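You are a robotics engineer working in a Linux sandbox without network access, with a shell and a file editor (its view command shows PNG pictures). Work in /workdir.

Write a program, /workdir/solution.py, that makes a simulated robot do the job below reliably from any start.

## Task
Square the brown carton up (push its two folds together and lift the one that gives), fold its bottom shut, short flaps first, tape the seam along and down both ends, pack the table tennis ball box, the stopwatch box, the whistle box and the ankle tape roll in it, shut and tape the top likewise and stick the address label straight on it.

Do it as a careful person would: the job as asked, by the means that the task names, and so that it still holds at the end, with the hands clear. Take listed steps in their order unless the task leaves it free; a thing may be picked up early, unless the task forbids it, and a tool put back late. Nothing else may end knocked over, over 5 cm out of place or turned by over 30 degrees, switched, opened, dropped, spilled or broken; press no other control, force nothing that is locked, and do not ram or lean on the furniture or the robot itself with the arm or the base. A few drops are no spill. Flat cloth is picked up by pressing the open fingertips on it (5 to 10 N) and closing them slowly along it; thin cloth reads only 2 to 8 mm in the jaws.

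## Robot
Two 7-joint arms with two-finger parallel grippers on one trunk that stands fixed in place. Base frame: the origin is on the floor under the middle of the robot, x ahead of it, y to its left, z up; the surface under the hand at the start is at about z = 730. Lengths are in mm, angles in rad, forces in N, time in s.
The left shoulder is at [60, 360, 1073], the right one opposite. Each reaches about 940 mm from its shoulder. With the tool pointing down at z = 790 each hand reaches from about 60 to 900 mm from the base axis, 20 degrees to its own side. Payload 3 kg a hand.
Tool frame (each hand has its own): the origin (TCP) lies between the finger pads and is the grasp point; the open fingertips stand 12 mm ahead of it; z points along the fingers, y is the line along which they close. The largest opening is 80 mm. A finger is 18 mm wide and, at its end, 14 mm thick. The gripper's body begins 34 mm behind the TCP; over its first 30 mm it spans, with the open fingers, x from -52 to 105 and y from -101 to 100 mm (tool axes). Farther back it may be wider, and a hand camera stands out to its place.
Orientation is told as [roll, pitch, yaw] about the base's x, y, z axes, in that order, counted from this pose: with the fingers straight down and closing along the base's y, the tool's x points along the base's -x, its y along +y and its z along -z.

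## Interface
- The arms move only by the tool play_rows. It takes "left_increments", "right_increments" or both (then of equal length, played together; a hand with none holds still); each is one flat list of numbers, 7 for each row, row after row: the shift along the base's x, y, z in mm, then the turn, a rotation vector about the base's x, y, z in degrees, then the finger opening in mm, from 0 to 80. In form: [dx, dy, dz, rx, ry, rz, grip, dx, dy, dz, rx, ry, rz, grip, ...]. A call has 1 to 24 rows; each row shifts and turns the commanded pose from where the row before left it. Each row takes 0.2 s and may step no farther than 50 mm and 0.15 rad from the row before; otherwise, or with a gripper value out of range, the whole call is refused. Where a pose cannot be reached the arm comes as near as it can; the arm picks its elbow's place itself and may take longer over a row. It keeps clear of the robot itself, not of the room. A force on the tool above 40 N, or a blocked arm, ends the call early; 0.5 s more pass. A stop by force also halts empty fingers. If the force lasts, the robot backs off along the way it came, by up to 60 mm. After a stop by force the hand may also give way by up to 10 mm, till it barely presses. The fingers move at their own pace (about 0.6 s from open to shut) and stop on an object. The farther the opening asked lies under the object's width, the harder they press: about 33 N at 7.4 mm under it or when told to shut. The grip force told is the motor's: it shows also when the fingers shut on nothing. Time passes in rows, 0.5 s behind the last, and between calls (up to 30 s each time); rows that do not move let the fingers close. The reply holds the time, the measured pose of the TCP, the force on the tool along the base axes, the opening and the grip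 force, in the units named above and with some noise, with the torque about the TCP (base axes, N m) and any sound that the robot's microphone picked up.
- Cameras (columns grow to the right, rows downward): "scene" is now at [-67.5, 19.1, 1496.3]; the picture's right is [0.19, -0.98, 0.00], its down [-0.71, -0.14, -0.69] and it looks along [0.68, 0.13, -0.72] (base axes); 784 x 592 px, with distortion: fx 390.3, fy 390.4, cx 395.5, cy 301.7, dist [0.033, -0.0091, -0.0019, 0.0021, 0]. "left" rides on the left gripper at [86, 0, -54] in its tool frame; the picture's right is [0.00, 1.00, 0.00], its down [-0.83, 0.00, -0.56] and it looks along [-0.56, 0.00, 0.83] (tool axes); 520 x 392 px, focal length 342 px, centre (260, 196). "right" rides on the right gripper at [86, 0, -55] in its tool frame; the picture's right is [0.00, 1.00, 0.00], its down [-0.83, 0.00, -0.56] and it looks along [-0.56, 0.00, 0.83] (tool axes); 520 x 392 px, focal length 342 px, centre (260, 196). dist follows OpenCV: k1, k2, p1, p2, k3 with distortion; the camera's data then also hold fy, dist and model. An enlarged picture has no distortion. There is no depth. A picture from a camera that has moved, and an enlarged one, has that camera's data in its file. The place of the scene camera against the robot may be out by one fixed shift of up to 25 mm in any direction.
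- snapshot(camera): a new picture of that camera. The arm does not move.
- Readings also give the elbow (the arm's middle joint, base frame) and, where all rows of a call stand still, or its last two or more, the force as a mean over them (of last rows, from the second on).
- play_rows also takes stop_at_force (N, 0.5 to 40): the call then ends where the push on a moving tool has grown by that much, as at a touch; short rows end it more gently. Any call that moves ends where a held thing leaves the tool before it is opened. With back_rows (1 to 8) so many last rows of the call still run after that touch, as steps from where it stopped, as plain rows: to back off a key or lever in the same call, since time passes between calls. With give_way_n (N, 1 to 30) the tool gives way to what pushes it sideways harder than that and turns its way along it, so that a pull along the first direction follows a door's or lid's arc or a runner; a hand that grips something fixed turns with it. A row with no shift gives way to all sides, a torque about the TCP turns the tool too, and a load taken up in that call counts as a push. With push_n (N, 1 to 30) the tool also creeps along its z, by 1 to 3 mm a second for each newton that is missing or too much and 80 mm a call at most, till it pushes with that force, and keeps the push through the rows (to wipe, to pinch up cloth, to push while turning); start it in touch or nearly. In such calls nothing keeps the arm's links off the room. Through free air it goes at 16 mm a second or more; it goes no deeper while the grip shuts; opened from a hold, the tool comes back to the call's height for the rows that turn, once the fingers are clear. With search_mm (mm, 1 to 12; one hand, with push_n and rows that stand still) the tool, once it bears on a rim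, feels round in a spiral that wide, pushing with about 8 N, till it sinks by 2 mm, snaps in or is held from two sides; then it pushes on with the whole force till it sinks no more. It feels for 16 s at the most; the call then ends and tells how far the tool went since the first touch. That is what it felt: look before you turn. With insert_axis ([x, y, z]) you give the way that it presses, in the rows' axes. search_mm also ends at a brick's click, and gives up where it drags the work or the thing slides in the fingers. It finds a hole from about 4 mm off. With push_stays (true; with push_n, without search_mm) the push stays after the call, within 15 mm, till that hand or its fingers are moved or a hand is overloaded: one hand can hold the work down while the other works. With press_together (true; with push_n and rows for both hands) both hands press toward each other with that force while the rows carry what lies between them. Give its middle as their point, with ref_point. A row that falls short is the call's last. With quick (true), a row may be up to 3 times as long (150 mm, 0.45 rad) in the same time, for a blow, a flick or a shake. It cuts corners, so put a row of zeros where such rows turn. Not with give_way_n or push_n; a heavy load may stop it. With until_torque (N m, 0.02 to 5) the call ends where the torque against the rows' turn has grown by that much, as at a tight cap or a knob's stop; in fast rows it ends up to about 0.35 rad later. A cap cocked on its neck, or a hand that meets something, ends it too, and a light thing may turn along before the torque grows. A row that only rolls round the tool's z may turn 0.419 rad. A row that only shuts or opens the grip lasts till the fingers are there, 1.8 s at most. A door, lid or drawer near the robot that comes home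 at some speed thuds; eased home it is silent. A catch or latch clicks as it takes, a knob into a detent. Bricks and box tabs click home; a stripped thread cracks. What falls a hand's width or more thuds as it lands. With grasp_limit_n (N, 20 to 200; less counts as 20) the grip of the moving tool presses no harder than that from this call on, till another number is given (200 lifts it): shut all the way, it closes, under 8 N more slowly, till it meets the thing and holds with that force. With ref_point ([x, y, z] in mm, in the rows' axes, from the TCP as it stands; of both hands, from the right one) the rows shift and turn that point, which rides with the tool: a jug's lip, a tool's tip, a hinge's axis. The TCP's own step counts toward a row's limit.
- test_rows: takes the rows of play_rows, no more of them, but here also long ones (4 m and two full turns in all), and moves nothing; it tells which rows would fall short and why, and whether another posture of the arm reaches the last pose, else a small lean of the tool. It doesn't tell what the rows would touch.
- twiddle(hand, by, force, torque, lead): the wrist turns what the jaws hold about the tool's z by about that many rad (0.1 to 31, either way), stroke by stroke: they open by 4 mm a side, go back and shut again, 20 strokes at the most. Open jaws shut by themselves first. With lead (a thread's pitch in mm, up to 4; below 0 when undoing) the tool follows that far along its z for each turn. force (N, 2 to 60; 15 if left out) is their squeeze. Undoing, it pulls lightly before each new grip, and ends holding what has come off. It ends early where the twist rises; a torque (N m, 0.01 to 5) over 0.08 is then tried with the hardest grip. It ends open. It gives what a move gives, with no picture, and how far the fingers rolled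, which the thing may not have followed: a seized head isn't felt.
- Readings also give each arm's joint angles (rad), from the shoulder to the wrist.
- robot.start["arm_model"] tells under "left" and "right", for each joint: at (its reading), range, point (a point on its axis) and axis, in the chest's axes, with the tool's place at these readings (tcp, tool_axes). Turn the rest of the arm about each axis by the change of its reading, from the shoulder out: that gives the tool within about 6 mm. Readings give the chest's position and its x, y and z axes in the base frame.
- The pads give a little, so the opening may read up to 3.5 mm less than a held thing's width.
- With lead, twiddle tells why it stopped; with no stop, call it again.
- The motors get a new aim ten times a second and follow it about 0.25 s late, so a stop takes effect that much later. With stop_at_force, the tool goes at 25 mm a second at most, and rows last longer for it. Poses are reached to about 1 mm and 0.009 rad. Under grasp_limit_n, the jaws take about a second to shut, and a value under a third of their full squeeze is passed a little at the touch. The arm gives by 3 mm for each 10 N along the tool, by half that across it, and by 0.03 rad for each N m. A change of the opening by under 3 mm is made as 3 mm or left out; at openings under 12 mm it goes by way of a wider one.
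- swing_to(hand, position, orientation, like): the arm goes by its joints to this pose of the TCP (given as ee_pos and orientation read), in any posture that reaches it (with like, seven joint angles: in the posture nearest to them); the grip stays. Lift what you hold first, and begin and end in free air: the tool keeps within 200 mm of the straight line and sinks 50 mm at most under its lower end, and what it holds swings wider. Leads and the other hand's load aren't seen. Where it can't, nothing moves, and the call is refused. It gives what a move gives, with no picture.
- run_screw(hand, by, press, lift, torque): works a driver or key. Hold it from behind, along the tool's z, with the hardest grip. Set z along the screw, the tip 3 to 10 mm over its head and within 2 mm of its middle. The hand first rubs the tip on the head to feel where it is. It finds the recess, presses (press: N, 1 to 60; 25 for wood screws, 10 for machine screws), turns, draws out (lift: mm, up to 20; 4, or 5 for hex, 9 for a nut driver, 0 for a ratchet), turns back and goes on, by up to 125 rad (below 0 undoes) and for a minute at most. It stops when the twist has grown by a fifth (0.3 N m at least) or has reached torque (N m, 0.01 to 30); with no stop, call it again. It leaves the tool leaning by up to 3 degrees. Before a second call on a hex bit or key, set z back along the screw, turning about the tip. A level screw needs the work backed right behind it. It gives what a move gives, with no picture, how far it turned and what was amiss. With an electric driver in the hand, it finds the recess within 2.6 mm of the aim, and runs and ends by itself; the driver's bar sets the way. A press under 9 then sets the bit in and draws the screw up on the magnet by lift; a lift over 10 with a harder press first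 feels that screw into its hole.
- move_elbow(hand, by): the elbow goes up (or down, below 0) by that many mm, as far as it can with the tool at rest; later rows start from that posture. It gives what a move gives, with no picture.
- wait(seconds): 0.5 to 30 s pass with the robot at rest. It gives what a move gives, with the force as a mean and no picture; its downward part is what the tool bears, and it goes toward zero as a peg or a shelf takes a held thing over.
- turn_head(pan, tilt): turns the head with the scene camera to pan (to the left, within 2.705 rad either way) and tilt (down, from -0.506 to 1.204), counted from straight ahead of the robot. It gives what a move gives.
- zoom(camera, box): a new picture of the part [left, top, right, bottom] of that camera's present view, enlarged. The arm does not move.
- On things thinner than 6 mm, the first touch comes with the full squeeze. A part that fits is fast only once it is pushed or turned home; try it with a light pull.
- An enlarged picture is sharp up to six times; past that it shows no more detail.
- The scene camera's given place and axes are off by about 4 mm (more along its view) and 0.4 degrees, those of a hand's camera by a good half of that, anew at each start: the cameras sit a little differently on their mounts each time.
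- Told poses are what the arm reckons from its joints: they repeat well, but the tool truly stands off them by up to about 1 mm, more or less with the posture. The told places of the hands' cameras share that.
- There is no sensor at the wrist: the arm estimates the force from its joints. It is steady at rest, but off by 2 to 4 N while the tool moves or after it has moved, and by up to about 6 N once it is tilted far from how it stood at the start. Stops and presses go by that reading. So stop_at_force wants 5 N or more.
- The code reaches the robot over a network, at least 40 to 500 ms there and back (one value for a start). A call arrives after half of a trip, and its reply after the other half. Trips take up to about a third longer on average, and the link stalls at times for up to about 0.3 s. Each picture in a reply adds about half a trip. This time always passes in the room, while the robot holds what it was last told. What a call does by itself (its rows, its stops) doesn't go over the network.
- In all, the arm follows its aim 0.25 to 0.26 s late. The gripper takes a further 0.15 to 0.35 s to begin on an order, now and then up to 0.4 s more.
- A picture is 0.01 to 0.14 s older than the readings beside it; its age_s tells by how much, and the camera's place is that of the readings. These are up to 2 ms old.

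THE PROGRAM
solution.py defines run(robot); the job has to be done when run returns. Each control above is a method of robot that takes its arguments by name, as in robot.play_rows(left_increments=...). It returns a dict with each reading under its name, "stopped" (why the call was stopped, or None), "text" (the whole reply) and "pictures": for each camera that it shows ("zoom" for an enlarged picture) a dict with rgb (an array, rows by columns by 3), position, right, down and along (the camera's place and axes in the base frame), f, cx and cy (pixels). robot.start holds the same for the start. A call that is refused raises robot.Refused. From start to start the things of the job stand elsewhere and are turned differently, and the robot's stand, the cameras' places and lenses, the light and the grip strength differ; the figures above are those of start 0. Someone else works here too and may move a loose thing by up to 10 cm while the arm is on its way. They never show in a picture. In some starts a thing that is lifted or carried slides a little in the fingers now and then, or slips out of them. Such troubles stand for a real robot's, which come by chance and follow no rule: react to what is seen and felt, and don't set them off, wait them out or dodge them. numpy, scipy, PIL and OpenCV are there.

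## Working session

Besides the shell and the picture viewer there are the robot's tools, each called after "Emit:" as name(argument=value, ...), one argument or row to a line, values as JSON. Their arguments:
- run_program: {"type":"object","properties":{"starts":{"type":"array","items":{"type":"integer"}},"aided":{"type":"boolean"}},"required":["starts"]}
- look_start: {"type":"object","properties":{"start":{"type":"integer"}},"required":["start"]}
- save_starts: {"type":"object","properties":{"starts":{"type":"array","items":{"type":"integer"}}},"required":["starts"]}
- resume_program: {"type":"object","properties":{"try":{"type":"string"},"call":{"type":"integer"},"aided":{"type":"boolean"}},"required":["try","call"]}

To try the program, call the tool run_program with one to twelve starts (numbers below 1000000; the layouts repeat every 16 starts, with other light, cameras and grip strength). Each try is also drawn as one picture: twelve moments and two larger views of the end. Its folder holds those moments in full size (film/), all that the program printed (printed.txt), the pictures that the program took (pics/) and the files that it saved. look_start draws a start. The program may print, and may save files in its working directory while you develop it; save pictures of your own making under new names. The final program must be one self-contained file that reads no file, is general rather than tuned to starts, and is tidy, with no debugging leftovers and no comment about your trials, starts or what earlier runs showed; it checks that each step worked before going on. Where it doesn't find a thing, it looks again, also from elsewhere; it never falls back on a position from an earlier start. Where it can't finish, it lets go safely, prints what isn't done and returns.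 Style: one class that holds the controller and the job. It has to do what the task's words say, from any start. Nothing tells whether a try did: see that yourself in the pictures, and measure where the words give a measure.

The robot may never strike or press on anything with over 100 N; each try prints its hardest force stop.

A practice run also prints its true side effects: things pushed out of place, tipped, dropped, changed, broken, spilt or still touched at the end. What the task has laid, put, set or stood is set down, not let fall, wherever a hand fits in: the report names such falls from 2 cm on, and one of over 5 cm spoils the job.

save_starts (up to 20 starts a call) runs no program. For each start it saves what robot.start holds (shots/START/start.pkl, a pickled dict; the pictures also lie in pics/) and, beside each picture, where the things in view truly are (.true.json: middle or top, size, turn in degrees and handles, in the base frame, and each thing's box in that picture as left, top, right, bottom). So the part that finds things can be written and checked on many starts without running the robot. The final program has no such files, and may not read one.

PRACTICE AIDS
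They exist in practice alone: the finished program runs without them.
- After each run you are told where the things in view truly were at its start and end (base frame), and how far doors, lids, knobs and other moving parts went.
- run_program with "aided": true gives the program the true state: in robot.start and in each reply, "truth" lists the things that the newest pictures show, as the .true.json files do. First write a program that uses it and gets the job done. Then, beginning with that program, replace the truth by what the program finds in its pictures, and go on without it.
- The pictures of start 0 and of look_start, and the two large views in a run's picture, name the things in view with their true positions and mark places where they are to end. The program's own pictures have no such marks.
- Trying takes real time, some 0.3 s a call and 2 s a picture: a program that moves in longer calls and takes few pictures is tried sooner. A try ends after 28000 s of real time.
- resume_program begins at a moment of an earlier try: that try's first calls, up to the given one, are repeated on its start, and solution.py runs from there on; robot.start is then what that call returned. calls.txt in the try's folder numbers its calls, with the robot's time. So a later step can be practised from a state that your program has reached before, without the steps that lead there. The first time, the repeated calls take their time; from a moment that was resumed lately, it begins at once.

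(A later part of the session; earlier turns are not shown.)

```bash
cd /workdir && sed -n 1,420p job.py
```

```text
"""Set up a flat carton, tape its bottom, pack it, tape its top and label it.

Poses are 4 x 4 matrices in the base frame; lengths are in mm and angles in degrees. The frame of the
standing carton lies midway between the creases of its upper short flaps, with x along the seam, away
from the robot. All things are found in the scene camera's pictures by fitting their edges.
"""
import itertools
from collections import namedtuple
from functools import partial

import cv2
import numpy as np
from scipy.ndimage import map_coordinates
from scipy.optimize import least_squares
from scipy.spatial.transform import Rotation

View = namedtuple("View", "rgb origin axes focal centre")
Fit = namedtuple("Fit", "score pose shear")
Good = namedtuple("Good", "name colour size lean height shove")

TABLE = 730.0
BOARD = 740.0
GUN_HEIGHT = 769.0
LABEL_HEIGHT = 805.0
LABEL_SIZE = (114, 76, 0.3)
FLAT_SIZE = (384, 264, 40)
CREASE_UPTURNED = 908.0
CREASE_UPRIGHT = 829.0
SAFE_HEIGHT = 1050.0
ELBOW_LIMIT = 365.0  # Farther out, the left elbow is raised to keep it off the wall.

# The hand only fits into the middle of the carton, so it leans to set a good down off the middle, with
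# the TCP at the given height, and shoves it on with the back of a finger (first lean, last lean, height).
GOODS = (Good("table tennis ball box", "blue", (125, 42, 42), 20, 779, (0, 0, 778)),
         Good("stopwatch box", "green", (85, 52, 30), -9, 778, (24, 6, 772)),
         Good("whistle box", "yellow", (60, 40, 28), 4, 773, None),
         Good("ankle tape roll", "white", (54, 54, 38), 0, 798, None))

HANDS = ("left", "right")
SIDES = (1, -1)
DOWN = np.diag([-1.0, 1.0, -1.0, 1.0])
HOME_JOINTS = [-0.1, -0.45, 0.15, 2.5, 0.05, 1.1, 0.0]
BLACK_BOX = ((-41, 0, -64), (22, 32, 36))
HAND_PARTS = (BLACK_BOX, ((0, 0, -72), (44, 204, 76)), ((65, 0, -69), (92, 32, 32)), ((0, 0, -190), (90, 90, 160)))
CORNERS = np.array(list(itertools.product((-0.5, 0.5), repeat=3)))


class Trouble(Exception):
    """A step did not go as it should."""


# Geometry

def sin(degrees):
    return np.sin(np.radians(degrees))


def cos(degrees):
    return np.cos(np.radians(degrees))


def shift(x=0.0, y=0.0, z=0.0):
    pose = np.eye(4)
    pose[:3, 3] = x, y, z
    return pose


def turn(axis, degrees):
    pose = np.eye(4)
    i, j = {"x": (1, 2), "y": (2, 0), "z": (0, 1)}[axis]
    pose[i, i] = pose[j, j] = cos(degrees)
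    pose[j, i], pose[i, j] = sin(degrees), -sin(degrees)
    return pose


def placed(x, y, z, yaw):
    return shift(x, y, z) @ turn("z", yaw)


def upright(azimuth):
    """Tool orientation with the fingers down and the camera toward the azimuth."""
    return turn("z", azimuth - 180) @ DOWN


def yaw_of(pose):
    return np.degrees(np.arctan2(pose[1, 0], pose[0, 0]))


def between(first, last, part):
    """The level pose that lies this part of the way from first to last."""
    swing = yaw_of(np.linalg.inv(first) @ last)
    return placed(*(first + (last - first) * part)[:3, 3], yaw_of(first) + swing * part)


def apart(first, second):
    return np.linalg.norm((first - second)[:3, 3])


def apply(pose, points):
    return np.asarray(points, float) @ pose[:3, :3].T + pose[:3, 3]


def local(pose, points):
    return (np.asarray(points, float) - pose[:3, 3]) @ pose[:3, :3]


def grid(*axes):
    return np.stack(np.meshgrid(*axes, indexing="ij"), -1).reshape(-1, len(axes))


def block_points(pose, size):
    return apply(pose, grid(*[np.linspace(-side / 2, side / 2, int(side / 14) + 2) for side in size]))


def block_clearance(points, pose, size):
    """Distance from a block to the nearest of the points; below 0 if one lies inside."""
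    beyond = np.abs(local(pose, points)) - np.divide(size, 2)
    return (np.linalg.norm(np.maximum(beyond, 0), axis=1) + np.minimum(beyond.max(1), 0)).min(initial=100)


def hand_clearance(points, pose, grip):
    points = points[np.linalg.norm(points - apply(pose, (0, 0, -100)), axis=1) < 200]
    fingers = [((0, side * (grip + thick) / 2, z), (19, thick, long))
               for side in SIDES for thick, z, long in ((14, 2, 20), (26, -21, 26))]
    return min(block_clearance(points, pose @ shift(*middle), size) for middle, size in (*HAND_PARTS, *fingers))


# Shapes of the things, as blocks (pose, size) and as short lines along their edges

def side_blocks(pose, long, upper=0, lower=0):
    """One wall with its lower and upper flap; x runs along the wall, y into the carton and z up."""
    length, half = (220, 51) if long else (160, 47)
    return [(pose, (length, 3.5, 2 * half))] + [
        (pose @ shift(z=end * half) @ turn("x", -end * angle) @ shift(z=end * 40.75), (length - 5, 3.5, 81.5))
        for end, angle in ((-1, lower), (1, upper))]


def flat_blocks():
    """The flat carton on the table, with x from the fold of the upper short wall to the other fold."""
    layer = (side_blocks(shift(-190, 0, -1) @ turn("y", -2) @ shift(80) @ turn("x", 90), False)
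             + side_blocks(shift(80, 0, 4.5) @ turn("x", 90), True))
    return [(shift(z=6.3) @ turn("y", half) @ pose, size) for half in (0, 180) for pose, size in layer]


def carton_blocks(flaps, lower):
    """The standing carton, with its near, far, left and right upper flaps folded in by these angles."""
    blocks = []
    for yaw, long, angle in zip((-90, 90, 180, 0), (False, False, True, True), flaps):
        blocks += side_blocks(turn("z", yaw) @ shift(0, -81.75 if long else -111.75, -47), long, angle, lower)
    return blocks


def gun_blocks(pose):
    """Handle, roll and roller of the tape gun; x runs from the middle of the handle toward the roller."""
    return [(pose @ shift(5), (128, 22, 28)), (pose @ shift(215, -25, 0), (70, 50, 56))] + [
        (pose @ shift(131, 25) @ turn("z", yaw), (106, 44, 54)) for yaw in (0, 45, 90, 135)]


def gun_grasp(pose):
    """The hand on the tape gun, leaning back so far that the handle's end bears on it and the gun cannot droop."""
    return pose @ shift(55) @ turn("y", -17) @ DOWN


def hidden(points, blocks, eye):
    result = np.zeros(len(points), bool)
    for pose, size in blocks:
        start = local(pose, points)
        way = local(pose, eye) - start + 1e-9
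        half = np.divide(size, 2) - 0.1
        limits = np.array([(-half - start) / way, (half - start) / way])
        result |= np.maximum(limits.min(0).max(1), 0) < limits.max(0).min(1)
    return result


def block_lines(blocks, eye, spacing=6.0, others=()):
    """Short pieces of those edges of the blocks that neither they nor the others hide from the eye."""
    lines = []
    for pose, size in blocks:
        for first, last in itertools.combinations(CORNERS * size, 2):
            length = np.linalg.norm(last - first)
            if np.count_nonzero(last - first) == 1 and length > spacing:
                along = (last - first) / length
                points = first + np.outer(np.arange(spacing / 2, length, spacing), along)
                lines.append(apply(pose, np.stack([points, points + along], 1)))
    lines = np.concatenate(lines)
    return lines[~hidden(lines[:, 0], [*blocks, *others], eye)]


def circle_lines(x, y, z, radius):
    angles = np.arange(0, 360, 240 / radius)[:, None] + (0, 1)
    return np.stack([x + radius * cos(angles), y + radius * sin(angles), np.full_like(angles, z)], -1)


def gun_lines(eye):
    return np.concatenate([circle_lines(131, 25.3, 25.7, 54), circle_lines(131, 25.3, 25.7, 36.6),
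                           circle_lines(237, -36, 27, 12), block_lines([(shift(5), (126, 19, 27))], eye)])


def box_lines(size, eye):
    return block_lines([(np.eye(4), size)], eye, 4)


def roll_lines(eye):
    foot = circle_lines(0, 0, -19, 27)
    return np.concatenate([circle_lines(0, 0, 19, 27), circle_lines(0, 0, 19, 14.5),
                           foot[foot[:, 0, :2] @ eye[:2] > 27 ** 2]])


# Pictures

def make_view(picture, fix=(0, 0, 0, 0, 0, 0)):
    """A picture with its camera, moved by the shift and the rotation vector in fix."""
    axes = Rotation.from_rotvec(fix[3:], degrees=True).apply([picture[key] for key in ("right", "down", "along")])
    return View(np.ascontiguousarray(picture["rgb"]), np.add(picture["position"], fix[:3]), axes, picture["f"],
                np.array([picture["cx"], picture["cy"]]) - 0.5)


def project(view, points):
    seen = (points - view.origin) @ view.axes.T
    return seen[..., :2] / np.maximum(seen[..., 2:], 5) * view.focal + view.centre


def unproject(view, pixels, height):
    rays = (pixels - view.centre) / view.focal @ view.axes[:2] + view.axes[2]
    return view.origin + rays * (height - view.origin[2]) / rays[..., 2:]


def top_view(view, image, pose, xs, ys):
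    """The image resampled on the xy plane of the pose, with rows along xs and columns along ys."""
    pixels = project(view, apply(pose, grid(xs, ys, [0]))).reshape(len(xs), len(ys), 2)
    return cv2.remap(image, pixels.astype(np.float32), None, cv2.INTER_LINEAR)


def colour_mask(view, colour):
    red, green, blue = np.moveaxis(cv2.GaussianBlur(view.rgb.astype(np.float32), (0, 0), 1.0), 2, 0) + 6
    return {"blue": (red < 0.6 * blue) & (green < 0.8 * blue),
            "green": (red < 0.68 * green) & (blue < 0.82 * green),
            "yellow": (green - blue > 0.47 * red) & (green < 1.05 * red) & (green > 0.68 * red),
            "red": (green < 0.45 * red) & (green - blue < 0.14 * red),
            "brown": (blue < 0.72 * red) & (green > 0.55 * red) & (green < 0.95 * red)}[colour].astype(np.uint8)


def blobs(mask, smallest):
    """Outlines of the patches that are at least so many pixels wide, largest first."""
    outlines = cv2.findContours(mask, cv2.RETR_EXTERNAL, cv2.CHAIN_APPROX_NONE)[0]
    disc = cv2.getStructuringElement(cv2.MORPH_ELLIPSE, (int(smallest) | 1,) * 2)
    solid = cv2.morphologyEx(cv2.drawContours(mask.copy(), outlines, -1, 1, -1), cv2.MORPH_OPEN, disc)
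    outlines = cv2.findContours(solid, cv2.RETR_EXTERNAL, cv2.CHAIN_APPROX_NONE)[0]
    return [outline[:, 0] for outline in sorted(outlines, key=cv2.contourArea, reverse=True)]


def edge_maps(view):
    """For each of three blurs, the strength (0 to 1) of the picture's edges in eight directions."""
    image = cv2.GaussianBlur(view.rgb.astype(np.float32), (0, 0), 0.9)
    across, down = cv2.Sobel(image, -1, 1, 0) / 8, cv2.Sobel(image, -1, 0, 1) / 8
    slopes = np.array([np.linalg.norm(across * float(sin(angle)) - down * float(cos(angle)), axis=2)
                       for angle in np.arange(0, 180, 22.5)]) / (cv2.blur(image.mean(2), (41, 41)) + 25)
    slopes = np.maximum(slopes - np.roll(slopes, 4, 0), 0)
    slopes /= slopes + 0.04
    return {blur: np.array([cv2.GaussianBlur(layer, (0, 0), blur) for layer in slopes]) for blur in (4, 2, 0.7)}


def support(view, layers, lines, points):
    """Mean strength, at the points, of edges that run like the lines."""
    along = project(view, lines[:, 1]) - project(view, lines[:, 0])
    layer = np.round(np.arctan2(along[:, 1], along[:, 0]) * 8 / np.pi) % 8
    columns, rows = np.moveaxis(project(view, points), -1, 0)
    return map_coordinates(layers, np.broadcast_arrays(layer, rows, columns), order=1).mean(-1)


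def fit_lines(view, maps, lines, place, guess, steps, reach):
    """Score and parameters, within reach of the guess, at which place(parameters, points) puts the lines on edges."""
    best = np.array(guess, float)
    counts = np.ceil(np.divide(reach, steps))
    for blur, scale in ((4, 1), (2, 0.5), (0.7, 0.25), (0.7, 0.1), (0.7, 0.04)):
        now = np.stack([place(best[None], lines[:, end])[0] for end in (0, 1)], 1)
        trials = best + grid(*[np.arange(-count, count + 1) for count in counts]) * steps * scale
        scores = np.concatenate([support(view, maps[blur], now, place(part, lines[:, 0]))
                                 for part in np.array_split(trials, len(trials) // 300 + 1)])
        best, counts = trials[scores.argmax()], 2 * (counts > 0)
    return scores.max(), best


def fit_pose(view, maps, shape, pose, reach, swing, shear=0):
    """Slide, turn and shear a thing on its level, from the pose on; shape(eye) gives its lines."""
    def place(trials, points):
        dx, dy, yaw, skew = trials.T[..., None]
        x, y = points[:, 0] + points[:, 1] * sin(skew), points[:, 1] * cos(skew)
        return np.stack(np.broadcast_arrays(dx + x * cos(yaw) - y * sin(yaw), dy + x * sin(yaw) + y * cos(yaw),
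                                            points[:, 2] + pose[2, 3]), -1)

    lines = shape(local(pose, view.origin))
    step = 7 * np.linalg.norm(pose[:3, 3] - view.origin) / view.focal
    angle = np.degrees(step / np.linalg.norm(lines[:, 0, :2], axis=1).mean())
    score, (x, y, yaw, skew) = fit_lines(view, maps, lines, place, (*pose[:2, 3], yaw_of(pose), 0),
                                         (step, step, angle, 2 * angle), (reach, reach, swing, shear))
    return Fit(score, placed(x, y, pose[2, 3], yaw), skew)


def best_fit(fits):
    return max(fits, key=lambda fit: fit.score, default=Fit(0, None, 0))


def fit_black_box(view, tool):
    """Score, true place and pixel of the black box on a hand."""
    pose = tool @ shift(*BLACK_BOX[0])
    lines = block_lines([(pose, BLACK_BOX[1])], view.origin, 2)
    score, offset = fit_lines(view, edge_maps(view), lines,
                              lambda trials, points: points + (trials @ view.axes[:2])[:, None],
                              (0, 0), (1.5, 1.5), (48, 48))
    return score, pose[:3, 3], project(view, pose[:3, 3] + offset @ view.axes[:2])


def flap_angle(view, maps, carton, flaps, lower, index):
    """The angle by which one upper flap is seen to be folded in."""
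    def score(angle):
        blocks = [(carton @ pose, size)
                  for pose, size in carton_blocks([*flaps[:index], angle, *flaps[index + 1:]], lower)]
        lines = block_lines([blocks[3 * index + 2]], view.origin, others=blocks)
        return (support(view, maps[2], lines, lines[:, 0]) - 0.12) * np.sqrt(len(lines)) if len(lines) else 0

    return max(range(-8, 92, 2), key=score)


def guess_flat(view):
    """Poses at which the flat carton may lie, told by the two dark slots between its flaps."""
    grey = view.rgb.mean(2).astype(np.float32)
    dark = np.minimum(1 - grey / (cv2.morphologyEx(grey, cv2.MORPH_CLOSE, np.ones((9, 9))) + 1), 0.4)
    layers = np.dstack([dark, colour_mask(view, "brown")])
    span = np.arange(-440, 441, 2.5)
    guesses = []
    for yaw in np.arange(-135, 45, 1.5):
        pose = placed(570, -20, TABLE + 10, yaw)
        dark, brown = cv2.split(top_view(view, layers, pose, span, span))
        line = cv2.blur(dark, (13, 2))
        slots = np.min([np.roll(line, offset, 1) for offset in (-43, -29, 29, 43)], 0)
        score = (slots - cv2.blur(dark, (33, 3))) * (cv2.blur(brown, (95, 120)) > 0.85)
        row, column = np.unravel_index(score.argmax(), score.shape)
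        guesses.append((score[row, column], pose @ shift(span[row] - 1, span[column], -10)))
    guesses.sort(key=lambda guess: -guess[0])
    return [slot @ turn("z", way) @ shift(30) for _, slot in guesses[:10] for way in (0, 180)]


def guess_gun(view):
    """Poses at which the tape gun may lie, told by its red hub and its red handle."""
    outlines = [unproject(view, outline, GUN_HEIGHT + 20)[:, :2].astype(np.float32)
                for outline in blobs(colour_mask(view, "red"), view.focal / 90)[:5]]
    parts = [(np.array(middle), max(size)) for middle, size, _ in map(cv2.minAreaRect, outlines)]
    return [placed(*hub, GUN_HEIGHT, np.degrees(np.arctan2(*(hub - handle)[::-1])) - 6.5) @ shift(-135, -23)
            for (hub, width), (handle, length) in itertools.permutations(parts, 2)
            if 55 < width < 100 < length < 200 and 100 < np.linalg.norm(hub - handle) < 170]


def guess_label(view):
    """Pose at which the label may lie: a white patch with the dark feeder showing below it."""
    xs, ys = np.arange(380, 1000, 4.0), np.arange(-460, 461, 4.0)
    picture = top_view(view, view.rgb, shift(z=LABEL_HEIGHT), xs, ys).astype(np.float32)
    contrast = cv2.blur(picture[..., 2], (17, 27))[20:] - 1.5 * cv2.blur(picture[..., 0], (15, 7))[:-20]
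    row, column = np.unravel_index(contrast.argmax(), contrast.shape)
    return [placed(xs[row + 20], ys[column], LABEL_HEIGHT, yaw) for yaw in (-30, 0, 30)]


def guess_box(view, colour, height):
    """Poses at which a box of this colour may stand, with its middle at the height."""
    mask = cv2.morphologyEx(colour_mask(view, colour), cv2.MORPH_CLOSE, np.ones((5, 5)))
    return [placed(*unproject(view, outline.mean(0), height), yaw)
            for outline in blobs(mask, view.focal / 80)[:3] for yaw in range(0, 180, 30)]


def guess_roll(view, height, xs, ys):
    """Pose at which the roll may stand, with its middle at the height: a white ring round a dark core."""
    white = np.log(top_view(view, view.rgb.min(2), shift(z=height + 19), xs, ys) + np.float32(20))
    ring = np.min([np.roll(white, (round(10 * cos(angle)), round(10 * sin(angle))), (0, 1))
                   for angle in range(0, 360, 30)], 0)
    contrast = 1.5 * ring - cv2.dilate(white, np.ones((7, 7)))
    row, column = np.unravel_index(contrast.argmax(), contrast.shape)
    return [shift(xs[row], ys[column], height)]


def table_front(view):
    """The x of the table's near edge, where the bright wood begins."""
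    xs = np.arange(100, 700, 2.0)
    wood = top_view(view, view.rgb[..., 0] * colour_mask(view, "brown"), shift(z=TABLE), xs, np.arange(-450, 451, 4.0))
    light = np.percentile(wood, 80, axis=1)
    return xs[np.argmax(light > 0.77 * np.percentile(light, 92))]


def table_clutter(view, front):
    """Points on the outlines of all that lies on the table and is not brown."""
    xs, ys = np.arange(front + 10, 1100, 3.0), np.arange(-560, 600, 3.0)
    covered = top_view(view, 1 - colour_mask(view, "brown"), shift(z=BOARD), xs, ys)
    covered = cv2.dilate(cv2.morphologyEx(covered, cv2.MORPH_OPEN, np.ones((7, 5))), np.ones((2, 2)))
    rows, columns = np.nonzero(covered - cv2.erode(covered, np.ones((3, 3))))
    return np.column_stack([xs[rows], ys[columns], np.full(len(rows), BOARD)])[::2]


def taped_part(view, pose, xs):
    """How much of the x axis of the pose is covered by tape, which is more orange than the card beside it."""
    picture = top_view(view, view.rgb, pose, xs, np.arange(-60, 61, 4.0)) + np.float32(5)
    orange = np.log(picture[..., 0] / picture[..., 2])
    card = np.minimum(np.median(orange[:, :6], 1), np.median(orange[:, -6:], 1))
    return np.mean(np.median(orange[:, 13:18], 1) > card + 0.17)


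class Packer:
    """The controller of the two arms and the job that they do."""

    def __init__(self, robot):
        self.robot = robot
        self.state = robot.start
        self.aim = {hand: self.tool(hand) for hand in HANDS}
        self.grip = dict.fromkeys(HANDS, 80.0)
        self.taken_from = {}
        self.fix = np.zeros(6)
        self.scene = None
        self.front = None
        self.clutter = None
        self.obstacles = {}
        self.site = None
        self.room_made = False
```

```bash
cd /workdir && sed -n 420,790p job.py
```

```text
        self.room_made = False
        self.carton = None
        self.shear = 0.0
        self.flaps = [0, 0, 0, 0]

    # Moving

    def tool(self, hand):
        pose = shift(*self.state[hand + "_ee_pos"])
        pose[:3, :3] = Rotation.from_euler("xyz", self.state[hand + "_orientation"]).as_matrix()
        return pose @ DOWN

    def width(self, hand):
        return self.state[hand + "_gripper_width"]

    def move(self, left=None, right=None, speed=40, hold=0, **options):
        """Lead the hands through waypoints, each a pose or (pose, opening), by at most `speed` mm a row.

        Returns whether stop_at_force ended the move; any other stop is trouble.
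        """
        paths = {hand: path if isinstance(path, list) else [path]
                 for hand, path in zip(HANDS, (left, right)) if path is not None}
        rows = {hand: [] for hand in paths}
        for waypoints in zip(*paths.values()):
            steps = []
            for hand, waypoint in zip(paths, waypoints):
                pose, self.grip[hand] = waypoint if isinstance(waypoint, tuple) else (waypoint, self.grip[hand])
                spin = Rotation.from_matrix(pose[:3, :3] @ self.aim[hand][:3, :3].T).as_rotvec(degrees=True)
                steps.append(np.r_[(pose - self.aim[hand])[:3, 3], spin])
                self.aim[hand] = pose
            count = int(max(max(np.linalg.norm(step[:3]) / speed, np.linalg.norm(step[3:]) / 8) for step in steps)) + 1
            for hand, step in zip(paths, steps):
                rows[hand] += [[*step / count, self.grip[hand]]] * count
        for hand in rows:
            rows[hand] += [[0] * 6 + [self.grip[hand]]] * hold
        for first in range(0, max(map(len, rows.values())), 24):
            if self.play({hand: rows[hand][first:first + 24] for hand in rows}, options):
                return True
        return False

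    def play(self, rows, options):
        if "left" in rows and self.state["left_elbow"][1] > max(ELBOW_LIMIT, self.state["left_ee_pos"][1]):
            self.robot.move_elbow(hand="left", by=100)
        self.state = self.robot.play_rows(
            **{hand + "_increments": np.ravel(rows[hand]).astype(float).tolist() for hand in rows}, **options)
        stop = self.state["stopped"] or ("a pose is out of reach" if "out of reach" in self.state["text"] else None)
        if stop:
            self.aim.update({hand: self.tool(hand) for hand in rows})
            if "as much as was asked" not in self.state["text"]:
                raise Trouble(stop)
        return bool(stop)

    def move_both(self, pairs, **options):
        return self.move(*map(list, zip(*pairs)), **options)

    def carry(self, stages):
        """Move both hands through stages of (pairs, speed); go on after one stop, and back out after a second."""
        way = []
        for pairs, speed in stages:
            for last_try in (False, True):
                try:
                    self.move_both(pairs, speed=speed)
                    way += pairs
                    break
                except Trouble:
                    reached = np.argmin([sum(apart(pose, self.aim[hand]) for (pose, _), hand in zip(pair, HANDS))
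                                         for pair in pairs])
                    way, pairs, speed = way + pairs[:reached], pairs[reached:], speed / 2
                    if last_try:
                        for pair in way[::-1]:
                            self.move_both([pair], speed=15)
                        raise

    def set_grip(self, hand, opening, **options):
        self.move(**{hand: (self.aim[hand], opening)}, hold=2, **options)

    def home(self, *hands):
        """Lift the hands straight up and swing them aside, into a posture with the elbows well placed."""
        for hand in hands or HANDS:
            rise = SAFE_HEIGHT - self.aim[hand][2, 3]
            if rise > 5:
                self.move(**{hand: shift(z=rise) @ self.aim[hand]})
        for hand in hands or HANDS:
            pose = shift(450, 330 if hand == "left" else -330, 1080) @ DOWN
            if not np.allclose(pose, self.aim[hand]):
                self.state = self.robot.swing_to(hand=hand, position=pose[:3, 3].tolist(), orientation=[0, 0, 0],
                                                 like=HOME_JOINTS)
                self.aim[hand] = self.tool(hand) if self.state["stopped"] else pose
                if self.state["stopped"]:
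                    raise Trouble(self.state["stopped"])

    def put_back(self, hand):
        """Set what the hand holds down where it was taken from."""
        pose = self.taken_from.pop(hand)
        self.move(**{hand: [shift(z=max(1000 - self.aim[hand][2, 3], 0)) @ self.aim[hand], shift(z=220) @ pose]})
        self.aim[hand] = self.tool(hand)
        self.move(**{hand: shift(z=25) @ pose})
        self.move(**{hand: pose}, speed=5, stop_at_force=9)
        self.set_grip(hand, min(self.width(hand) + 24, 80))
        self.move(**{hand: shift(z=120) @ self.aim[hand]})

    def let_go(self):
        """Free both hands of whatever they touch or hold and take them out of the way."""
        for hand in HANDS:
            if hand in self.taken_from and self.width(hand) > 10:
                self.put_back(hand)
            else:
                self.taken_from.pop(hand, None)
                self.set_grip(hand, max(self.grip[hand], 20))
            self.home(hand)

    # Looking

    def zoom(self, point, half_width):
        """An enlarged picture from the scene camera of the surroundings of a point."""
        view = make_view(self.scene, self.fix)
        size = np.array(view.rgb.shape[1::-1])
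        half = size * min(half_width * view.focal / np.linalg.norm(point - view.origin) / size[0], 0.5)
        middle = np.clip(project(view, np.array(point, float)), half, size - half)
        box = np.r_[middle - half, middle + half].astype(int).tolist()
        return self.robot.zoom(camera="scene", box=box)["pictures"]["zoom"]

    def look(self, point=(560, 40, TABLE), half_width=640):
        return make_view(self.zoom(point, half_width), self.fix)

    def wrist_view(self, hand):
        return make_view(self.robot.snapshot(camera=hand)["pictures"][hand])

    def calibrate(self):
        """Find where the scene camera truly is by showing it the black box on each hand."""
        sights = []
        for x, y, z, tilt, azimuth in ((470, 170, 1000, 45, 90), (min(self.front + 330, 640), 110, 890, 55, 60)):
            self.move_both([[shift(x, side * y, z) @ turn("x", -side * tilt) @ upright(side * azimuth)
                             for side in SIDES]])
            for hand in HANDS:
                picture = self.zoom(apply(self.tool(hand), BLACK_BOX[0]), 125)
                score, place, pixel = fit_black_box(make_view(picture), self.tool(hand))
                if score > 0.3:
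                    sights.append((picture, place, pixel))
        self.home()

        def misses(fix):
            return np.concatenate([project(make_view(picture, fix), place) - pixel for picture, place, pixel in sights])

        if len(sights) < 3:
            raise Trouble("the scene camera does not see the hands")
        fix = least_squares(lambda fix: np.r_[misses(fix) / 1.4, fix[:3] / 12, fix[3:] / 0.3], np.zeros(6)).x
        if np.abs(misses(fix)).max() > 8:
            raise Trouble("the scene camera's pictures do not fit the hands")
        self.fix = fix

    def find(self, name, guess, shape, least, half_width, reach=15, swing=15):
        """Pose of a thing: spotted in a wide picture, measured in a close one."""
        for wide in (640, 820):
            view = self.look(half_width=wide)
            maps = edge_maps(view)
            fit = best_fit(fit_pose(view, maps, shape, pose, reach, swing) for pose in guess(view))
            if fit.score > 0:
                view = self.look(fit.pose[:3, 3], half_width)
                fit = fit_pose(view, edge_maps(view), shape, fit.pose, 8, min(swing, 4))
            if fit.score > least:
                return fit.pose
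        raise Trouble(f"the {name} is not to be seen")

    def find_flat(self):
        return self.find("flat carton", guess_flat, partial(block_lines, flat_blocks()), 0.3, 300, 5, 2)

    def find_gun(self):
        pose = self.find("tape gun", guess_gun, gun_lines, 0.45, 300, 15, 6)
        self.obstacles["gun"] = gun_blocks(pose)
        return pose

    def find_label(self):
        pose = self.find("address label", guess_label, partial(box_lines, LABEL_SIZE), 0.55, 150)
        self.obstacles["feeder"] = [(pose @ shift(12), (140, 76, 1)), (pose @ shift(25, 0, -52), (118, 120, 48))]
        return pose

    def find_good(self, good):
        """Pose of a good on its board, and the shape to look for."""
        height = BOARD + good.size[2] / 2
        if good.colour == "white":
            area = np.arange(self.front - 30, self.front + 480, 2.0), np.arange(-500, 660, 2.0)
            guess, shape, swing = lambda view: guess_roll(view, height, *area), roll_lines, 0
        else:
            guess, shape, swing = lambda view: guess_box(view, good.colour, height), partial(box_lines, good.size), 15
        pose = self.find(good.name, guess, shape, 0.42, 200, 24, swing)
        self.obstacles[good] = [(pose, good.size)]
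        return pose, shape

    def still_there(self, hand, shape, pose):
        """Whether the hand's camera sees a thing at the pose rather than beside it."""
        view = self.wrist_view(hand)
        maps = edge_maps(view)
        here = fit_pose(view, maps, shape, pose, 5, 0).score
        return here > max(0.22, 0.8 * fit_pose(view, maps, shape, pose, 45, 0).score)

    def find_carton(self, folded=(), shear=0):
        """Measure the standing carton, and the angles of the flaps with these numbers, starting from its last pose."""
        lower = 0 if self.carton[2, 3] > CREASE_UPRIGHT + 1 else 90

        def shape(eye):
            return block_lines(carton_blocks(self.flaps, lower), eye, 9)

        for half_width, reach, swing in ((270, 16, 6 + shear / 2), (520, 120, 45)):
            view = self.look(apply(self.carton, (0, 0, -25)), half_width)
            maps = edge_maps(view)
            fit = fit_pose(view, maps, shape, self.carton, reach, swing, shear * (reach < 100))
            if reach > 100:
                view = self.look(apply(fit.pose, (0, 0, -25)), 270)
                maps = edge_maps(view)
            for index in folded:
                self.flaps[index] = flap_angle(view, maps, fit.pose, self.flaps, lower, index)
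            fit = fit_pose(view, maps, shape, fit.pose, 4, 2 + shear / 4, shear)
            if fit.score > 0.34:
                self.carton, self.shear = fit.pose, fit.shear
                return view
        raise Trouble("the carton is not to be seen standing as it should")

    def obstacle_points(self, without=None):
        return np.concatenate([self.clutter] + [block_points(*block) for name, blocks in self.obstacles.items()
                                                if name != without for block in blocks])

    def roomiest(self, places, pairs_at, wish, enough=15):
        """The place, near the wish, at which the hands keep clearest of all that stands about."""
        points = self.obstacle_points()

        def worth(place):
            room = min(hand_clearance(points, *waypoint) for pair in pairs_at(place) for waypoint in pair)
            return min(room, enough) - 0.02 * np.linalg.norm(place[:2, 3] - wish)

        return max(places, key=worth)

    # Setting the carton up

    def survey(self):
        self.robot.turn_head(pan=0.0, tilt=0.85)
        self.home()
        self.scene = self.robot.snapshot(camera="scene")["pictures"]["scene"]
        self.front = table_front(self.look())
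        self.calibrate()
        self.take_stock()

    def take_stock(self):
        """Note what stands where and choose the site at which the carton is worked on."""
        view = self.look()
        self.front = table_front(view)
        self.clutter = table_clutter(view, self.front)
        self.find_gun()
        self.find_label()
        for good in GOODS:
            self.find_good(good)
        x = np.clip(585, self.front + 104, self.front + 300)
        sites = [placed(x, y, CREASE_UPTURNED, np.interp(x, (555, 612), (27, 15))) for y in range(-100, 61, 8)]
        self.site = self.roomiest(sites, lambda site: [self.wall_hold(site, part / 6, 0) for part in range(7)], (x, -20))

    def line_up(self):
        """Slide the flat carton to where there is room for a hand at each fold; returns its pose."""
        places = [placed(self.front + x, y, TABLE, -90) for x in range(140, 201, 12) for y in range(-150, 111, 4)]
        places = [place for place in places if block_clearance(self.clutter, place, FLAT_SIZE) > 0] or places
        goal = self.roomiest(places, lambda flat: [self.fold_hold(flat, 0, 2, -6, 6, 6),
                                                   self.fold_hold(flat, 0, 30, 7, 6, 20)],
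                             (560, self.site[1, 3]), 12)
        points = self.obstacle_points()

        def room(flat):
            return min(hand_clearance(points, *waypoint) for waypoint in self.fold_hold(flat, 0, 2, -6, 6, 6))

        for _ in range(6):
            flat = self.find_flat()
            swing = yaw_of(np.linalg.inv(flat) @ goal)
            if apart(flat, goal) < 15 and abs(swing) < 3 and room(flat) > min(room(goal) - 2.5, 3):
                return flat
            self.drag(self.drag_path(flat, goal, min(1, 56 / max(abs(swing), 1))))
        raise Trouble("the flat carton does not slide into place")

    def make_room(self, flat):
        """Ease the boards a little apart with the flat carton if they leave no room for a finger at each fold."""
        beside = self.clutter[abs(self.clutter[:, 0] - flat[0, 3] + 20) < 30, 1] - flat[1, 3]
        gaps = [(side * beside)[side * beside > 0].min(initial=400) - 190 for side in SIDES]
        if sum(gaps) > 50 or self.room_made:
            return False
        self.room_made = True
        push = min(34 - sum(gaps) / 2, 26)
        self.drag([flat, *(shift(y=side * (gap + push)) @ flat for side, gap in zip(SIDES, gaps)), flat])
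        return True

    def drag_path(self, flat, goal, part):
        """Poses that take the flat carton this part of the way to the goal, round the clutter."""
        swing = yaw_of(np.linalg.inv(flat) @ goal) * part
        offsets = grid(range(-72, 73, 6), range(-48, 49, 6))
        path = [flat]
        for done in np.linspace(0, part, int(abs(swing) / 7) + 3)[1:]:
            wish = between(flat, goal, done)
            places = [shift(*offset) @ wish for offset in offsets if wish[0, 3] + offset[0] > self.front + 90]
            path.append(goal if done == 1 else max(places, key=lambda place: (
                min(block_clearance(self.clutter, place, FLAT_SIZE), 8) - 0.03 * apart(place, wish)
                - 0.02 * apart(place, path[-1]))))
        return path

    def drag(self, path):
        """Press on the flat carton with both hands and slide it along the path."""
        across = turn("z", -yaw_of(between(path[0], path[-1], 0.5)))

        def press(place, height):
            return [(place @ across @ shift(0, side * 108, height) @ upright(side * 90), 0) for side in SIDES]

        self.move_both([press(path[0], 170), press(path[0], 35)])
        self.move_both([press(path[0], 18)], speed=2)
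        self.move_both([press(place, 18) for place in path[1:]], speed=10)
        self.move_both([press(path[-1], 170)])
        self.home()

    @staticmethod
    def fold_pair(pose, reach, squeeze, left_tilt, right_tilt):
        """The hands with their fingertips in two opposite folds, which lie at +reach and -reach from the pose."""
        reach = np.multiply(reach, 1 - squeeze / np.linalg.norm(reach))
        return [(pose @ shift(*side * reach) @ turn("x", -side * tilt) @ upright(side * 90) @ shift(9, 0, -11), 26)
                for side, tilt in zip(SIDES, (left_tilt, right_tilt))]

    def fold_hold(self, flat, long_angle, short_angle, squeeze, left_tilt, right_tilt, rise=0):
        """The hands on the folds of the lying carton, its two lower walls raised by these angles."""
        left = 220 * np.array([0, cos(long_angle), sin(long_angle)])
        right = 160 * np.array([0, -cos(short_angle), sin(short_angle)])
        middle = flat @ turn("z", 90) @ shift(-20, 0, 3.7 + rise + (left + right)[2] / 2)
        return self.fold_pair(middle, (left - right) / 2, squeeze, left_tilt, right_tilt)

    def diamond_hold(self, flat, stand, roll, lift=12, slack=0):
        """The hands on the folds of the opened carton, rolled by this angle on its way to the stand."""
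        height = lift + 163.5 * cos(roll) + 151 * sin(roll)
        middle = between(flat @ turn("z", 90) @ shift(-20), stand, roll / 90) @ shift(z=height) @ turn("y", roll)
        return self.fold_pair(middle, (0, 77.8, -2.2), 3.5 - slack, 64 + roll / 6, 64 + roll / 6)

    def square_up(self):
        """Push the folds together, lift the one that gives, bend the corners past square and stand the tube up."""
        flat = self.line_up()
        if self.make_room(flat):
            self.take_stock()
            flat = self.line_up()
        lying = partial(self.fold_hold, flat)
        stands = [shift(self.site[0, 3] + x, y, TABLE) for x in (-15, 0, 15) for y in range(-100, 81, 6)]
        stand = self.roomiest(stands, lambda place: [self.diamond_hold(flat, place, *hold) for hold in (
            (60, 12, 0), (90, 0, 0), (90, 0, 56), (90, 40, 76))], self.site[:2, 3])
        rolled = partial(self.diamond_hold, flat, stand)
        self.carry([
            ([lying(0, 2, -6, 6, 6, 150), lying(0, 2, -6, 6, 6, 15)], 40),
            ([lying(0, angle, squeeze, 6, 6) for angle, squeeze in ((2, -6), (2, 8), (5, 10), (10, 11))], 5),
            ([lying(0, 20, 9, 6, 12), lying(0, 30, 7, 6, 20), lying(0, 40, 6, 6, 25), lying(3, 48, 5, 10, 30)], 10),
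            *(([lying(*hold)], 10) for hold in ((8, 56, 4, 20, 35), (14, 64, 4, 32, 42), (19, 71, 3, 42, 42))),
            ([lying(24, 76, 3, 50, 50), lying(30, 81, 3, 56, 56)], 12),
            ([lying(38, 85, 3, 60, 60), lying(46.6, 88.4, 3, 64, 64)], 12),
            ([rolled(roll) for roll in range(0, 91, 9)] + [rolled(90, lift=0)], 17)])
        self.move_both([rolled(90, 0, 56), rolled(90, 40, 76)], speed=8)
        self.move_both([rolled(90, 170, 95)])
        self.home()
        self.carton = placed(*stand[:2, 3], CREASE_UPTURNED, 51)
        self.find_carton(shear=16)

    def bring_to_site(self):
        """Carry the open carton by its two long flaps to the site, with the seam pointing away from the robot."""
        upturned = self.carton[2, 3] > CREASE_UPRIGHT + 1
        for _ in range(3):
            self.find_carton(shear=16 * upturned)
            start, skew = self.carton, self.shear
            goal = placed(*self.site[:2, 3], start[2, 3], yaw_of(self.site))
            if apart(start, goal) < 12 and abs(yaw_of(start) - yaw_of(goal)) < 3 + abs(skew) / 2:
                return

            def pinch(part, rise, opening):
                lean = skew * (1 - part / 2)
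                return [(between(start, goal, part) @ shift(side * (70 + 81.8 * sin(lean)), side * 81.8 * cos(lean), 72 + rise)
                         @ upright(90 - 90 * side), opening) for side in SIDES]
```

```bash
cd /workdir && sed -n 790,1122p job.py
```

```text
                         @ upright(90 - 90 * side), opening) for side in SIDES]

            self.move_both([pinch(0, 80, 36), pinch(0, 30, 36)])
            self.move_both([pinch(0, 0, 36)], speed=15)
            self.move_both([pinch(0, 0, 0)], hold=3, grasp_limit_n=20)
            if min(map(self.width, HANDS)) < 1:
                raise Trouble("the fingers missed a long flap")
            self.move_both([pinch(part, 5, 0) for part in np.linspace(0, 1, 12)] + [pinch(1, 0, 0)], speed=21)
            self.carton = goal
            self.move_both([pinch(1, 0, 24)], hold=2)
            self.move_both([pinch(1, 70, 24)])
            self.home()
        raise Trouble("the carton does not stay where it is put")

    # Folding

    def fold_short_flaps(self):
        """Stroke each short flap in by its edge, well past level, since it springs back by half."""
        def edge(end, angle, radius=80, press=0.0, beyond=0):
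            spot = shift(end * (110 - radius * sin(angle) - beyond), -12, radius * cos(angle) - press)
            return self.carton @ spot @ turn("x", 15) @ upright(90) @ shift(9, 0, -12), 0

        self.find_carton((0, 1), 12 * (self.flaps[0] == 0))
        for index, end in enumerate((-1, 1)):
            if self.flaps[index] > 52:
                continue
            first = max(int(self.flaps[index]), 0)
            self.move(right=[edge(end, 0, 150), edge(end, first, 90)])
            self.move(right=[edge(end, angle, 80, 3 - angle / 20) for angle in range(first, 91, 5)]
                      + [edge(end, angle, 67, -1.5, 13) for angle in range(95, 126, 5)], speed=10)
            self.flaps[index] = 62
            self.move(right=[edge(end, angle, 67, -1.5, 13) for angle in (120, 110, 100)]
                      + [edge(end, 90, 85, -20), edge(end, 90, 100, -130)], speed=20)
            self.move(right=shift(0, -90, 20) @ self.aim["right"])
            self.find_carton([index], 6)
            if self.flaps[index] < 50:
                raise Trouble("a short flap did not stay folded")

    def fold_long_flaps(self):
        """Fold the left long flap in while the right hand holds the short ones down, then the right long flap."""
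        def holder(x, y, z):
            return self.carton @ shift(x, y, z) @ turn("x", 20) @ upright(90) @ shift(9, 0, -12)

        def left_edge(angle, press):
            spot = shift(-92, 81.5 - 80 * sin(angle), 4 + 80 * cos(angle) - press)
            return self.carton @ spot @ turn("x", -22) @ turn("y", -22) @ upright(90) @ shift(0, -40, -12), 80

        def right_edge(angle, press):
            return self.carton @ shift(0, 80 * sin(angle) - 81.5, 16 + 80 * cos(angle) - press) @ upright(-90), 0

        def stroke(edge, first, last):
            return [edge(angle, 3 - angle / 20) for angle in range(first, last + 1, 5)]

        def release(edge):
            return [edge(angle, -3) for angle in range(80, 30, -10)] + [edge(30, -70)]

        self.find_carton((2, 3))
        if self.flaps[2] < 32:
            first = max(self.flaps[2], 0)
            self.move(right=[(holder(0, -15, 140), 80), holder(0, -15, 70)], hold=1)
            self.move(right=holder(0, -15, 0), speed=10)
            self.move(left=[left_edge(first, -60), left_edge(first, -6)])
            self.move(left=stroke(left_edge, first, 50), speed=10)
            self.move(right=[holder(10, -25, 130), (holder(40, -130, 160), 0)], speed=20)
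            self.move(left=stroke(left_edge, 55, 90), speed=10)
            self.flaps[2] = 44
            self.move(left=release(left_edge), speed=20)
            self.home()
            self.find_carton([2])
        if self.flaps[3] < 32:
            first = max(self.flaps[3], 0)
            self.move(right=[right_edge(first, -50), right_edge(first, -6)])
            self.move(right=stroke(right_edge, first, 90), speed=10)
            self.flaps[3] = 44
            self.move(right=release(right_edge), speed=20)
            self.home()
            self.find_carton([3])
        if min(self.flaps[2:]) < 32:
            raise Trouble("a long flap did not stay folded")

    # Taping

    def take_gun(self):
        for _ in range(3):
            gun = self.find_gun()
            grasp = gun_grasp(gun)
            self.move(right=[(shift(z=150) @ grasp, 46), shift(z=55) @ grasp])
            view = self.wrist_view("right")
            handle = top_view(view, colour_mask(view, "red"), gun @ shift(z=14), range(0, 56, 4), (-2, 0, 2))
            if handle.mean() > 0.5 and not self.move(right=grasp, speed=5, stop_at_force=12):
                self.set_grip("right", 0, grasp_limit_n=200)
                if 18 < self.width("right") < 26:
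                    self.taken_from["right"] = grasp
                    self.move(right=shift(z=200) @ grasp)
                    return
                self.set_grip("right", 46)
            self.home("right")
        raise Trouble("the tape gun could not be taken")

    def hold_long_flaps(self):
        """Press both long flaps down at the near end, one finger on each, following their arcs."""
        def fingers(angle, press):
            spot = shift(-82, 0, 4 + 66 * cos(angle) + 3.5 * sin(angle) - press)
            opening = 2 * (80 - 66 * sin(angle) + 3.5 * cos(angle)) / cos(27)
            return self.carton @ spot @ turn("z", -27) @ turn("y", -25) @ DOWN @ shift(-9, 0, -12), min(opening, 80)

        self.move(left=[fingers(40, -60), fingers(40, -14)], hold=1)
        self.move(left=[fingers(angle, (angle - 40) / 10) for angle in np.linspace(40, 90, 17)] + [fingers(90, 10)],
                  speed=10)

    def roller_at(self, x, z, slope):
        """The pose of the right hand with the gun's roller here and its handle rising by the slope."""
        return gun_grasp(self.carton @ shift(x, 0, z) @ turn("y", slope) @ turn("x", 90) @ shift(-234, 34))

    def roll(self, path, speed=8):
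        self.move(right=[self.roller_at(*spot) for spot in path], speed=speed)

    def tape_seam(self):
        """Roll one strip up the far wall, along the seam and down the near wall, and cut it on the gun's blade."""
        self.take_gun()
        self.find_carton()
        self.hold_long_flaps()
        waiting = self.roller_at(145, 40, 80)
        self.move(right=[shift(-50, -235, 0) @ waiting, waiting])
        self.roll([(135, -42, 85)], 15)
        self.roll([(121, -42, 85), (121, 0, 85), (118, 9, 83), (108, 15, 80), (40, 15, 80)])
        holding = self.aim["left"]
        self.move(left=[holding @ shift(z=-40), shift(*holding[:3, 3] + (-30, 200, 100)) @ DOWN])
        self.roll([(-95, 15, 80), (-100, 17.5, 35)])
        self.flaps = [90, 90, 90, 90]
        steady = self.carton @ shift(60, 45, -3) @ turn("x", -25) @ upright(90) @ shift(-9, 0, -12)
        self.move(left=(shift(z=43) @ steady, 40))
        self.move(left=steady, speed=8)
        self.roll([(-114, 17.5, 35), (-124, 11.5, 35), (-128, 0, 35), (-120.5, -6, 35), (-120.5, -42, 35)])
        self.roll([(-120.5, -42, slope) for slope in (39, 43, 47, 51)])
        self.roll([(-150, -42, 51), (-180, 50, 80)], 20)
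        self.move(left=shift(0, 100, 120) @ steady)
        self.home("left")
        self.move(right=shift(560, -250, self.aim["right"][2, 3]) @ shift(*-self.aim["right"][:3, 3]) @ self.aim["right"])
        self.put_back("right")
        self.home()
        view = self.find_carton()
        seam = taped_part(view, self.carton @ shift(z=6), np.arange(-104, 105, 4.0))
        tail = taped_part(view, self.carton @ shift(-113.5) @ turn("y", 90), np.arange(4, 29, 2.0))
        if min(seam, tail) < 0.9:
            raise Trouble("the tape does not cover the seam and the end")

    # Turning over

    @staticmethod
    def wall_hold(carton, part, squeeze, rise=None):
        """The hands pressing on the long walls of the upturned carton, this part of the way through a half turn."""
        angle = 180 * part
        height = CREASE_UPTURNED - 47 + (CREASE_UPRIGHT + 2 - CREASE_UPTURNED) * part
        if rise is None:
            clear = TABLE + 12 + 160 * sin(angle) + max(131 * cos(angle), -54.5 * cos(angle))
            rise = max(clear - height, 10)
        middle = placed(*carton[:2, 3], height + rise, yaw_of(carton)) @ turn("y", angle)
        pitch = 24 * part - 12
        edge = 8 * np.clip(pitch / 3, -1, 1)
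        return [(middle @ shift(0, side * (83.5 - squeeze), -30 - edge) @ turn("x", -side * (90 + pitch))
                 @ upright(side * 90) @ shift(-edge, 0, -11.5), 70) for side in SIDES]

    def turn_over(self):
        """Stand the carton on its taped bottom."""
        self.find_carton()
        hold = partial(self.wall_hold, self.carton)
        self.move_both([[self.carton @ shift(0, side * 230, 120) @ upright(side * 90) for side in SIDES]])
        self.carry([([hold(0, -30, 120), hold(0, -12, 70), hold(0, -12, 0)], 30),
                    ([hold(0, 5.5, 0), hold(0, 5.5, 12)], 6),
                    ([hold(part, 5.5) for part in np.linspace(0, 1, 24)], 25),
                    ([hold(1, 5.5, 0)], 6)])
        self.carton = shift(z=CREASE_UPRIGHT - CREASE_UPTURNED) @ self.carton
        self.flaps = [0, 0, 0, 0]
        self.move_both([hold(1, -12, 0)], speed=8)
        self.move_both([hold(1, -20, 40), hold(1, -60, 230)])
        self.home()

    # Packing

    def plan_grasp(self, good, pose):
        """The grasp from above, as (pose, opening), that keeps the hand clearest of the good's neighbours."""
        if good.colour == "white":
            azimuths, offset = range(70, 191, 15), 0
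        else:
            azimuths, offset = [(yaw_of(pose) - 40) % 180 + 40], -8
        points = self.obstacle_points(without=good)
        points = points[points[:, 2] > BOARD]
        choices = []
        for azimuth, lean, play in itertools.product(azimuths, (0, -5, 5, -10, 10), (26, 20, 14)):
            top = placed(*pose[:3, 3], azimuth - 90) @ shift(0, offset, good.size[2] / 2 - 3)
            grasp = top @ turn("y", lean) @ turn("x", 15) @ upright(90), good.size[1] + play
            choices.append((min(hand_clearance(points, *grasp), 8, play / 2) + 0.1 * (play - abs(lean)), grasp))
        return max(choices, key=lambda choice: choice[0])[1]

    def take(self, good):
        for attempt in range(5):
            pose, shape = self.find_good(good)
            grasp, opening = self.plan_grasp(good, pose)
            self.move(left=[(shift(z=170) @ grasp, 80), shift(z=32) @ grasp])
            if self.still_there("left", shape, pose) or attempt > 2:
                self.set_grip("left", opening)
                if not self.move(left=grasp, speed=4, stop_at_force=7):
                    self.set_grip("left", 0, grasp_limit_n=20)
                    if abs(self.width("left") - good.size[1] + 1) < 4.5:
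                        self.taken_from["left"] = grasp
                        self.move(left=shift(z=990 - grasp[2, 3]) @ grasp)
                        return
                    self.set_grip("left", opening)
            self.home("left")
        raise Trouble(f"the {good.name} could not be taken")

    def inside(self, z, lean=0, x=0, y=-8, tilt=15):
        """A pose of the left hand in the carton's opening, with its body along the seam."""
        spot = shift(x - 69 * sin(lean), y, z - CREASE_UPRIGHT)
        return self.carton @ spot @ turn("y", lean) @ turn("x", tilt) @ upright(90)

    def way_in(self):
        """The way that takes black box, camera and wrist past the edges of the long flaps, one after the other."""
        return [self.inside(z, y=y, tilt=tilt) for z, y, tilt in (
            (975, -6, 10), (880, -6, 10), (846, -12, 10), (838, -19, 10), (828, -19, 10), (820, -11, 10))]

    def pack(self, good):
        self.take(good)
        self.find_carton()
        way = self.way_in()
        side = -np.sign(good.lean) if good.shove else 0
        self.move(left=way[0])
        self.move(left=way[1:], speed=15)
        lowering = [self.inside(808, y=-11, tilt=12), self.inside(good.height + 10, good.lean, 3 * side),
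                    self.inside(good.height, good.lean, 3 * side)]
        self.move(left=lowering, speed=5, stop_at_force=14)
        height = self.aim["left"][2, 3]
        if height > good.height + 25 or self.width("left") < good.size[1] - 6:
            raise Trouble(f"the {good.name} did not get down into the carton")
        self.set_grip("left", good.size[1] + 8)
        del self.taken_from["left"], self.obstacles[good]
        self.move(left=[self.inside(height + 12, good.lean, -side), self.inside(height + 25, good.lean / 2)], speed=10)
        if good.shove:
            first, last, low = good.shove
            self.move(left=(self.inside(good.height + 25, first), 0), speed=15, hold=3)
            if not self.move(left=self.inside(low, first), speed=5, stop_at_force=12):
                self.move(left=[(self.inside(low, last, 3 * side), opening) for opening in (0, *range(20, 81, 10))],
                          speed=7, hold=1)
        self.move(left=way[::-1], speed=20)
        self.check_packed(good)
        self.home()

    def check_packed(self, good):
        """Look down into the carton for the good."""
        view = self.wrist_view("left")

    # Labelling

    @staticmethod
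    def label_pinch(tip, pitch, opening, finger):
        """The left hand with the tip of its upper (1) or lower (-1) finger here, swung aside to spare the wrist."""
        return (tip @ turn("y", pitch - 90) @ upright(90) @ turn("y", 25) @ shift(0, -finger * opening / 2, -12),
                opening)

    def take_label(self):
        """Pinch the label's free end, which stands out from the feeder, and peel it off."""
        end = self.find_label() @ shift(-57)

        def tips(*spots):
            return [self.label_pinch(end @ shift(x, 0, z), 40, opening, 1) for x, z, opening in spots]

        self.move(left=[self.label_pinch(placed(*apply(end, (-40, 0, 110)), 30), 50, 24, 1)]
                  + tips((-15, 40, 24), (-5, 6, 24)))
        self.move(left=tips((14, 6, 24), (14, 3, 24)), speed=5)
        self.move(left=tips((14, 3, 20), (14, 3, 16), (14, 3, 12), (15, 5, 8), (16, 9, 4), (17, 12, 0)), hold=2,
                  grasp_limit_n=20)
        self.move(left=tips((18, 18, 0), (21, 35, 0), (28, 55, 0), (40, 80, 0), (45, 120, 0)), speed=6)
        self.move(left=self.label_pinch(placed(*apply(end, (20, -20, 170)), 20), 45, 0, 1))

    def stick_label(self):
        """Lay the label along the left long flap, far end first, and press it on."""
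        self.find_carton()
        self.take_label()
        spot = self.carton @ shift(0, 38, 6)

        def tip(x, z, opening=0):
            return self.label_pinch(spot @ shift(x - 61, 0, z), 52, opening, -1)

        self.move(left=[tip(55, 130), tip(55, 90)], speed=25)
        self.move(left=[tip(42, 70), tip(30, 50), tip(22, 30), tip(19, 21)], speed=6)
        self.move(left=[tip(19, 21, opening) for opening in (4, 8, 12, 16)], hold=2)
        self.move(left=[tip(5, 19, 16), tip(-15, 19, 16), tip(-40, 30, 16)], speed=5)
        self.move(left=[tip(-40, 100, 16), (spot @ shift(z=70) @ upright(90), 0)])
        self.move(left=[spot @ shift(x, 0, z) @ upright(90) for x in (38, 0, -38) for z in (26, 7, 7, 26)], speed=10)
        self.home()
        self.find_carton()
        spot = self.carton @ shift(0, 38, 6)
        view = self.look(spot[:3, 3], 150)
        fit = fit_pose(view, edge_maps(view), partial(box_lines, LABEL_SIZE), spot, 25, 15)
        if fit.score < 0.5 or abs(yaw_of(fit.pose) - yaw_of(spot)) > 5:
            raise Trouble("the label is not to be seen straight on the carton")

    # The job

    def work(self):
        steps = [("look the table over", self.survey), ("square the carton up", self.square_up)]
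        for end in ("bottom", "top"):
            steps += [(f"set the carton straight for its {end}", self.bring_to_site),
                      (f"fold the short {end} flaps", self.fold_short_flaps),
                      (f"fold the long {end} flaps", self.fold_long_flaps), (f"tape the {end}", self.tape_seam)]
            if end == "bottom":
                steps += [("turn the carton over", self.turn_over)]
                steps += [(f"pack the {good.name}", partial(self.pack, good)) for good in GOODS]
        steps += [("stick the label on", self.stick_label)]
        for number, (name, step) in enumerate(steps):
            if not any(self.attempt(name, step) for _ in range(3)):
                print("Not done:", ", ".join(name for name, _ in steps[number:]))
                return
        print("The carton is packed, taped and labelled.")

    def attempt(self, name, step):
        try:
            step()
            return True
        except (Trouble, self.robot.Refused) as trouble:
            print(f"Could not {name}: {trouble}")
        for _ in range(2):
            try:
                self.let_go()
                break
            except (Trouble, self.robot.Refused) as trouble:
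                print(f"Could not take the hands away: {trouble}")
        return False


def run(robot):
    Packer(robot).work()
```

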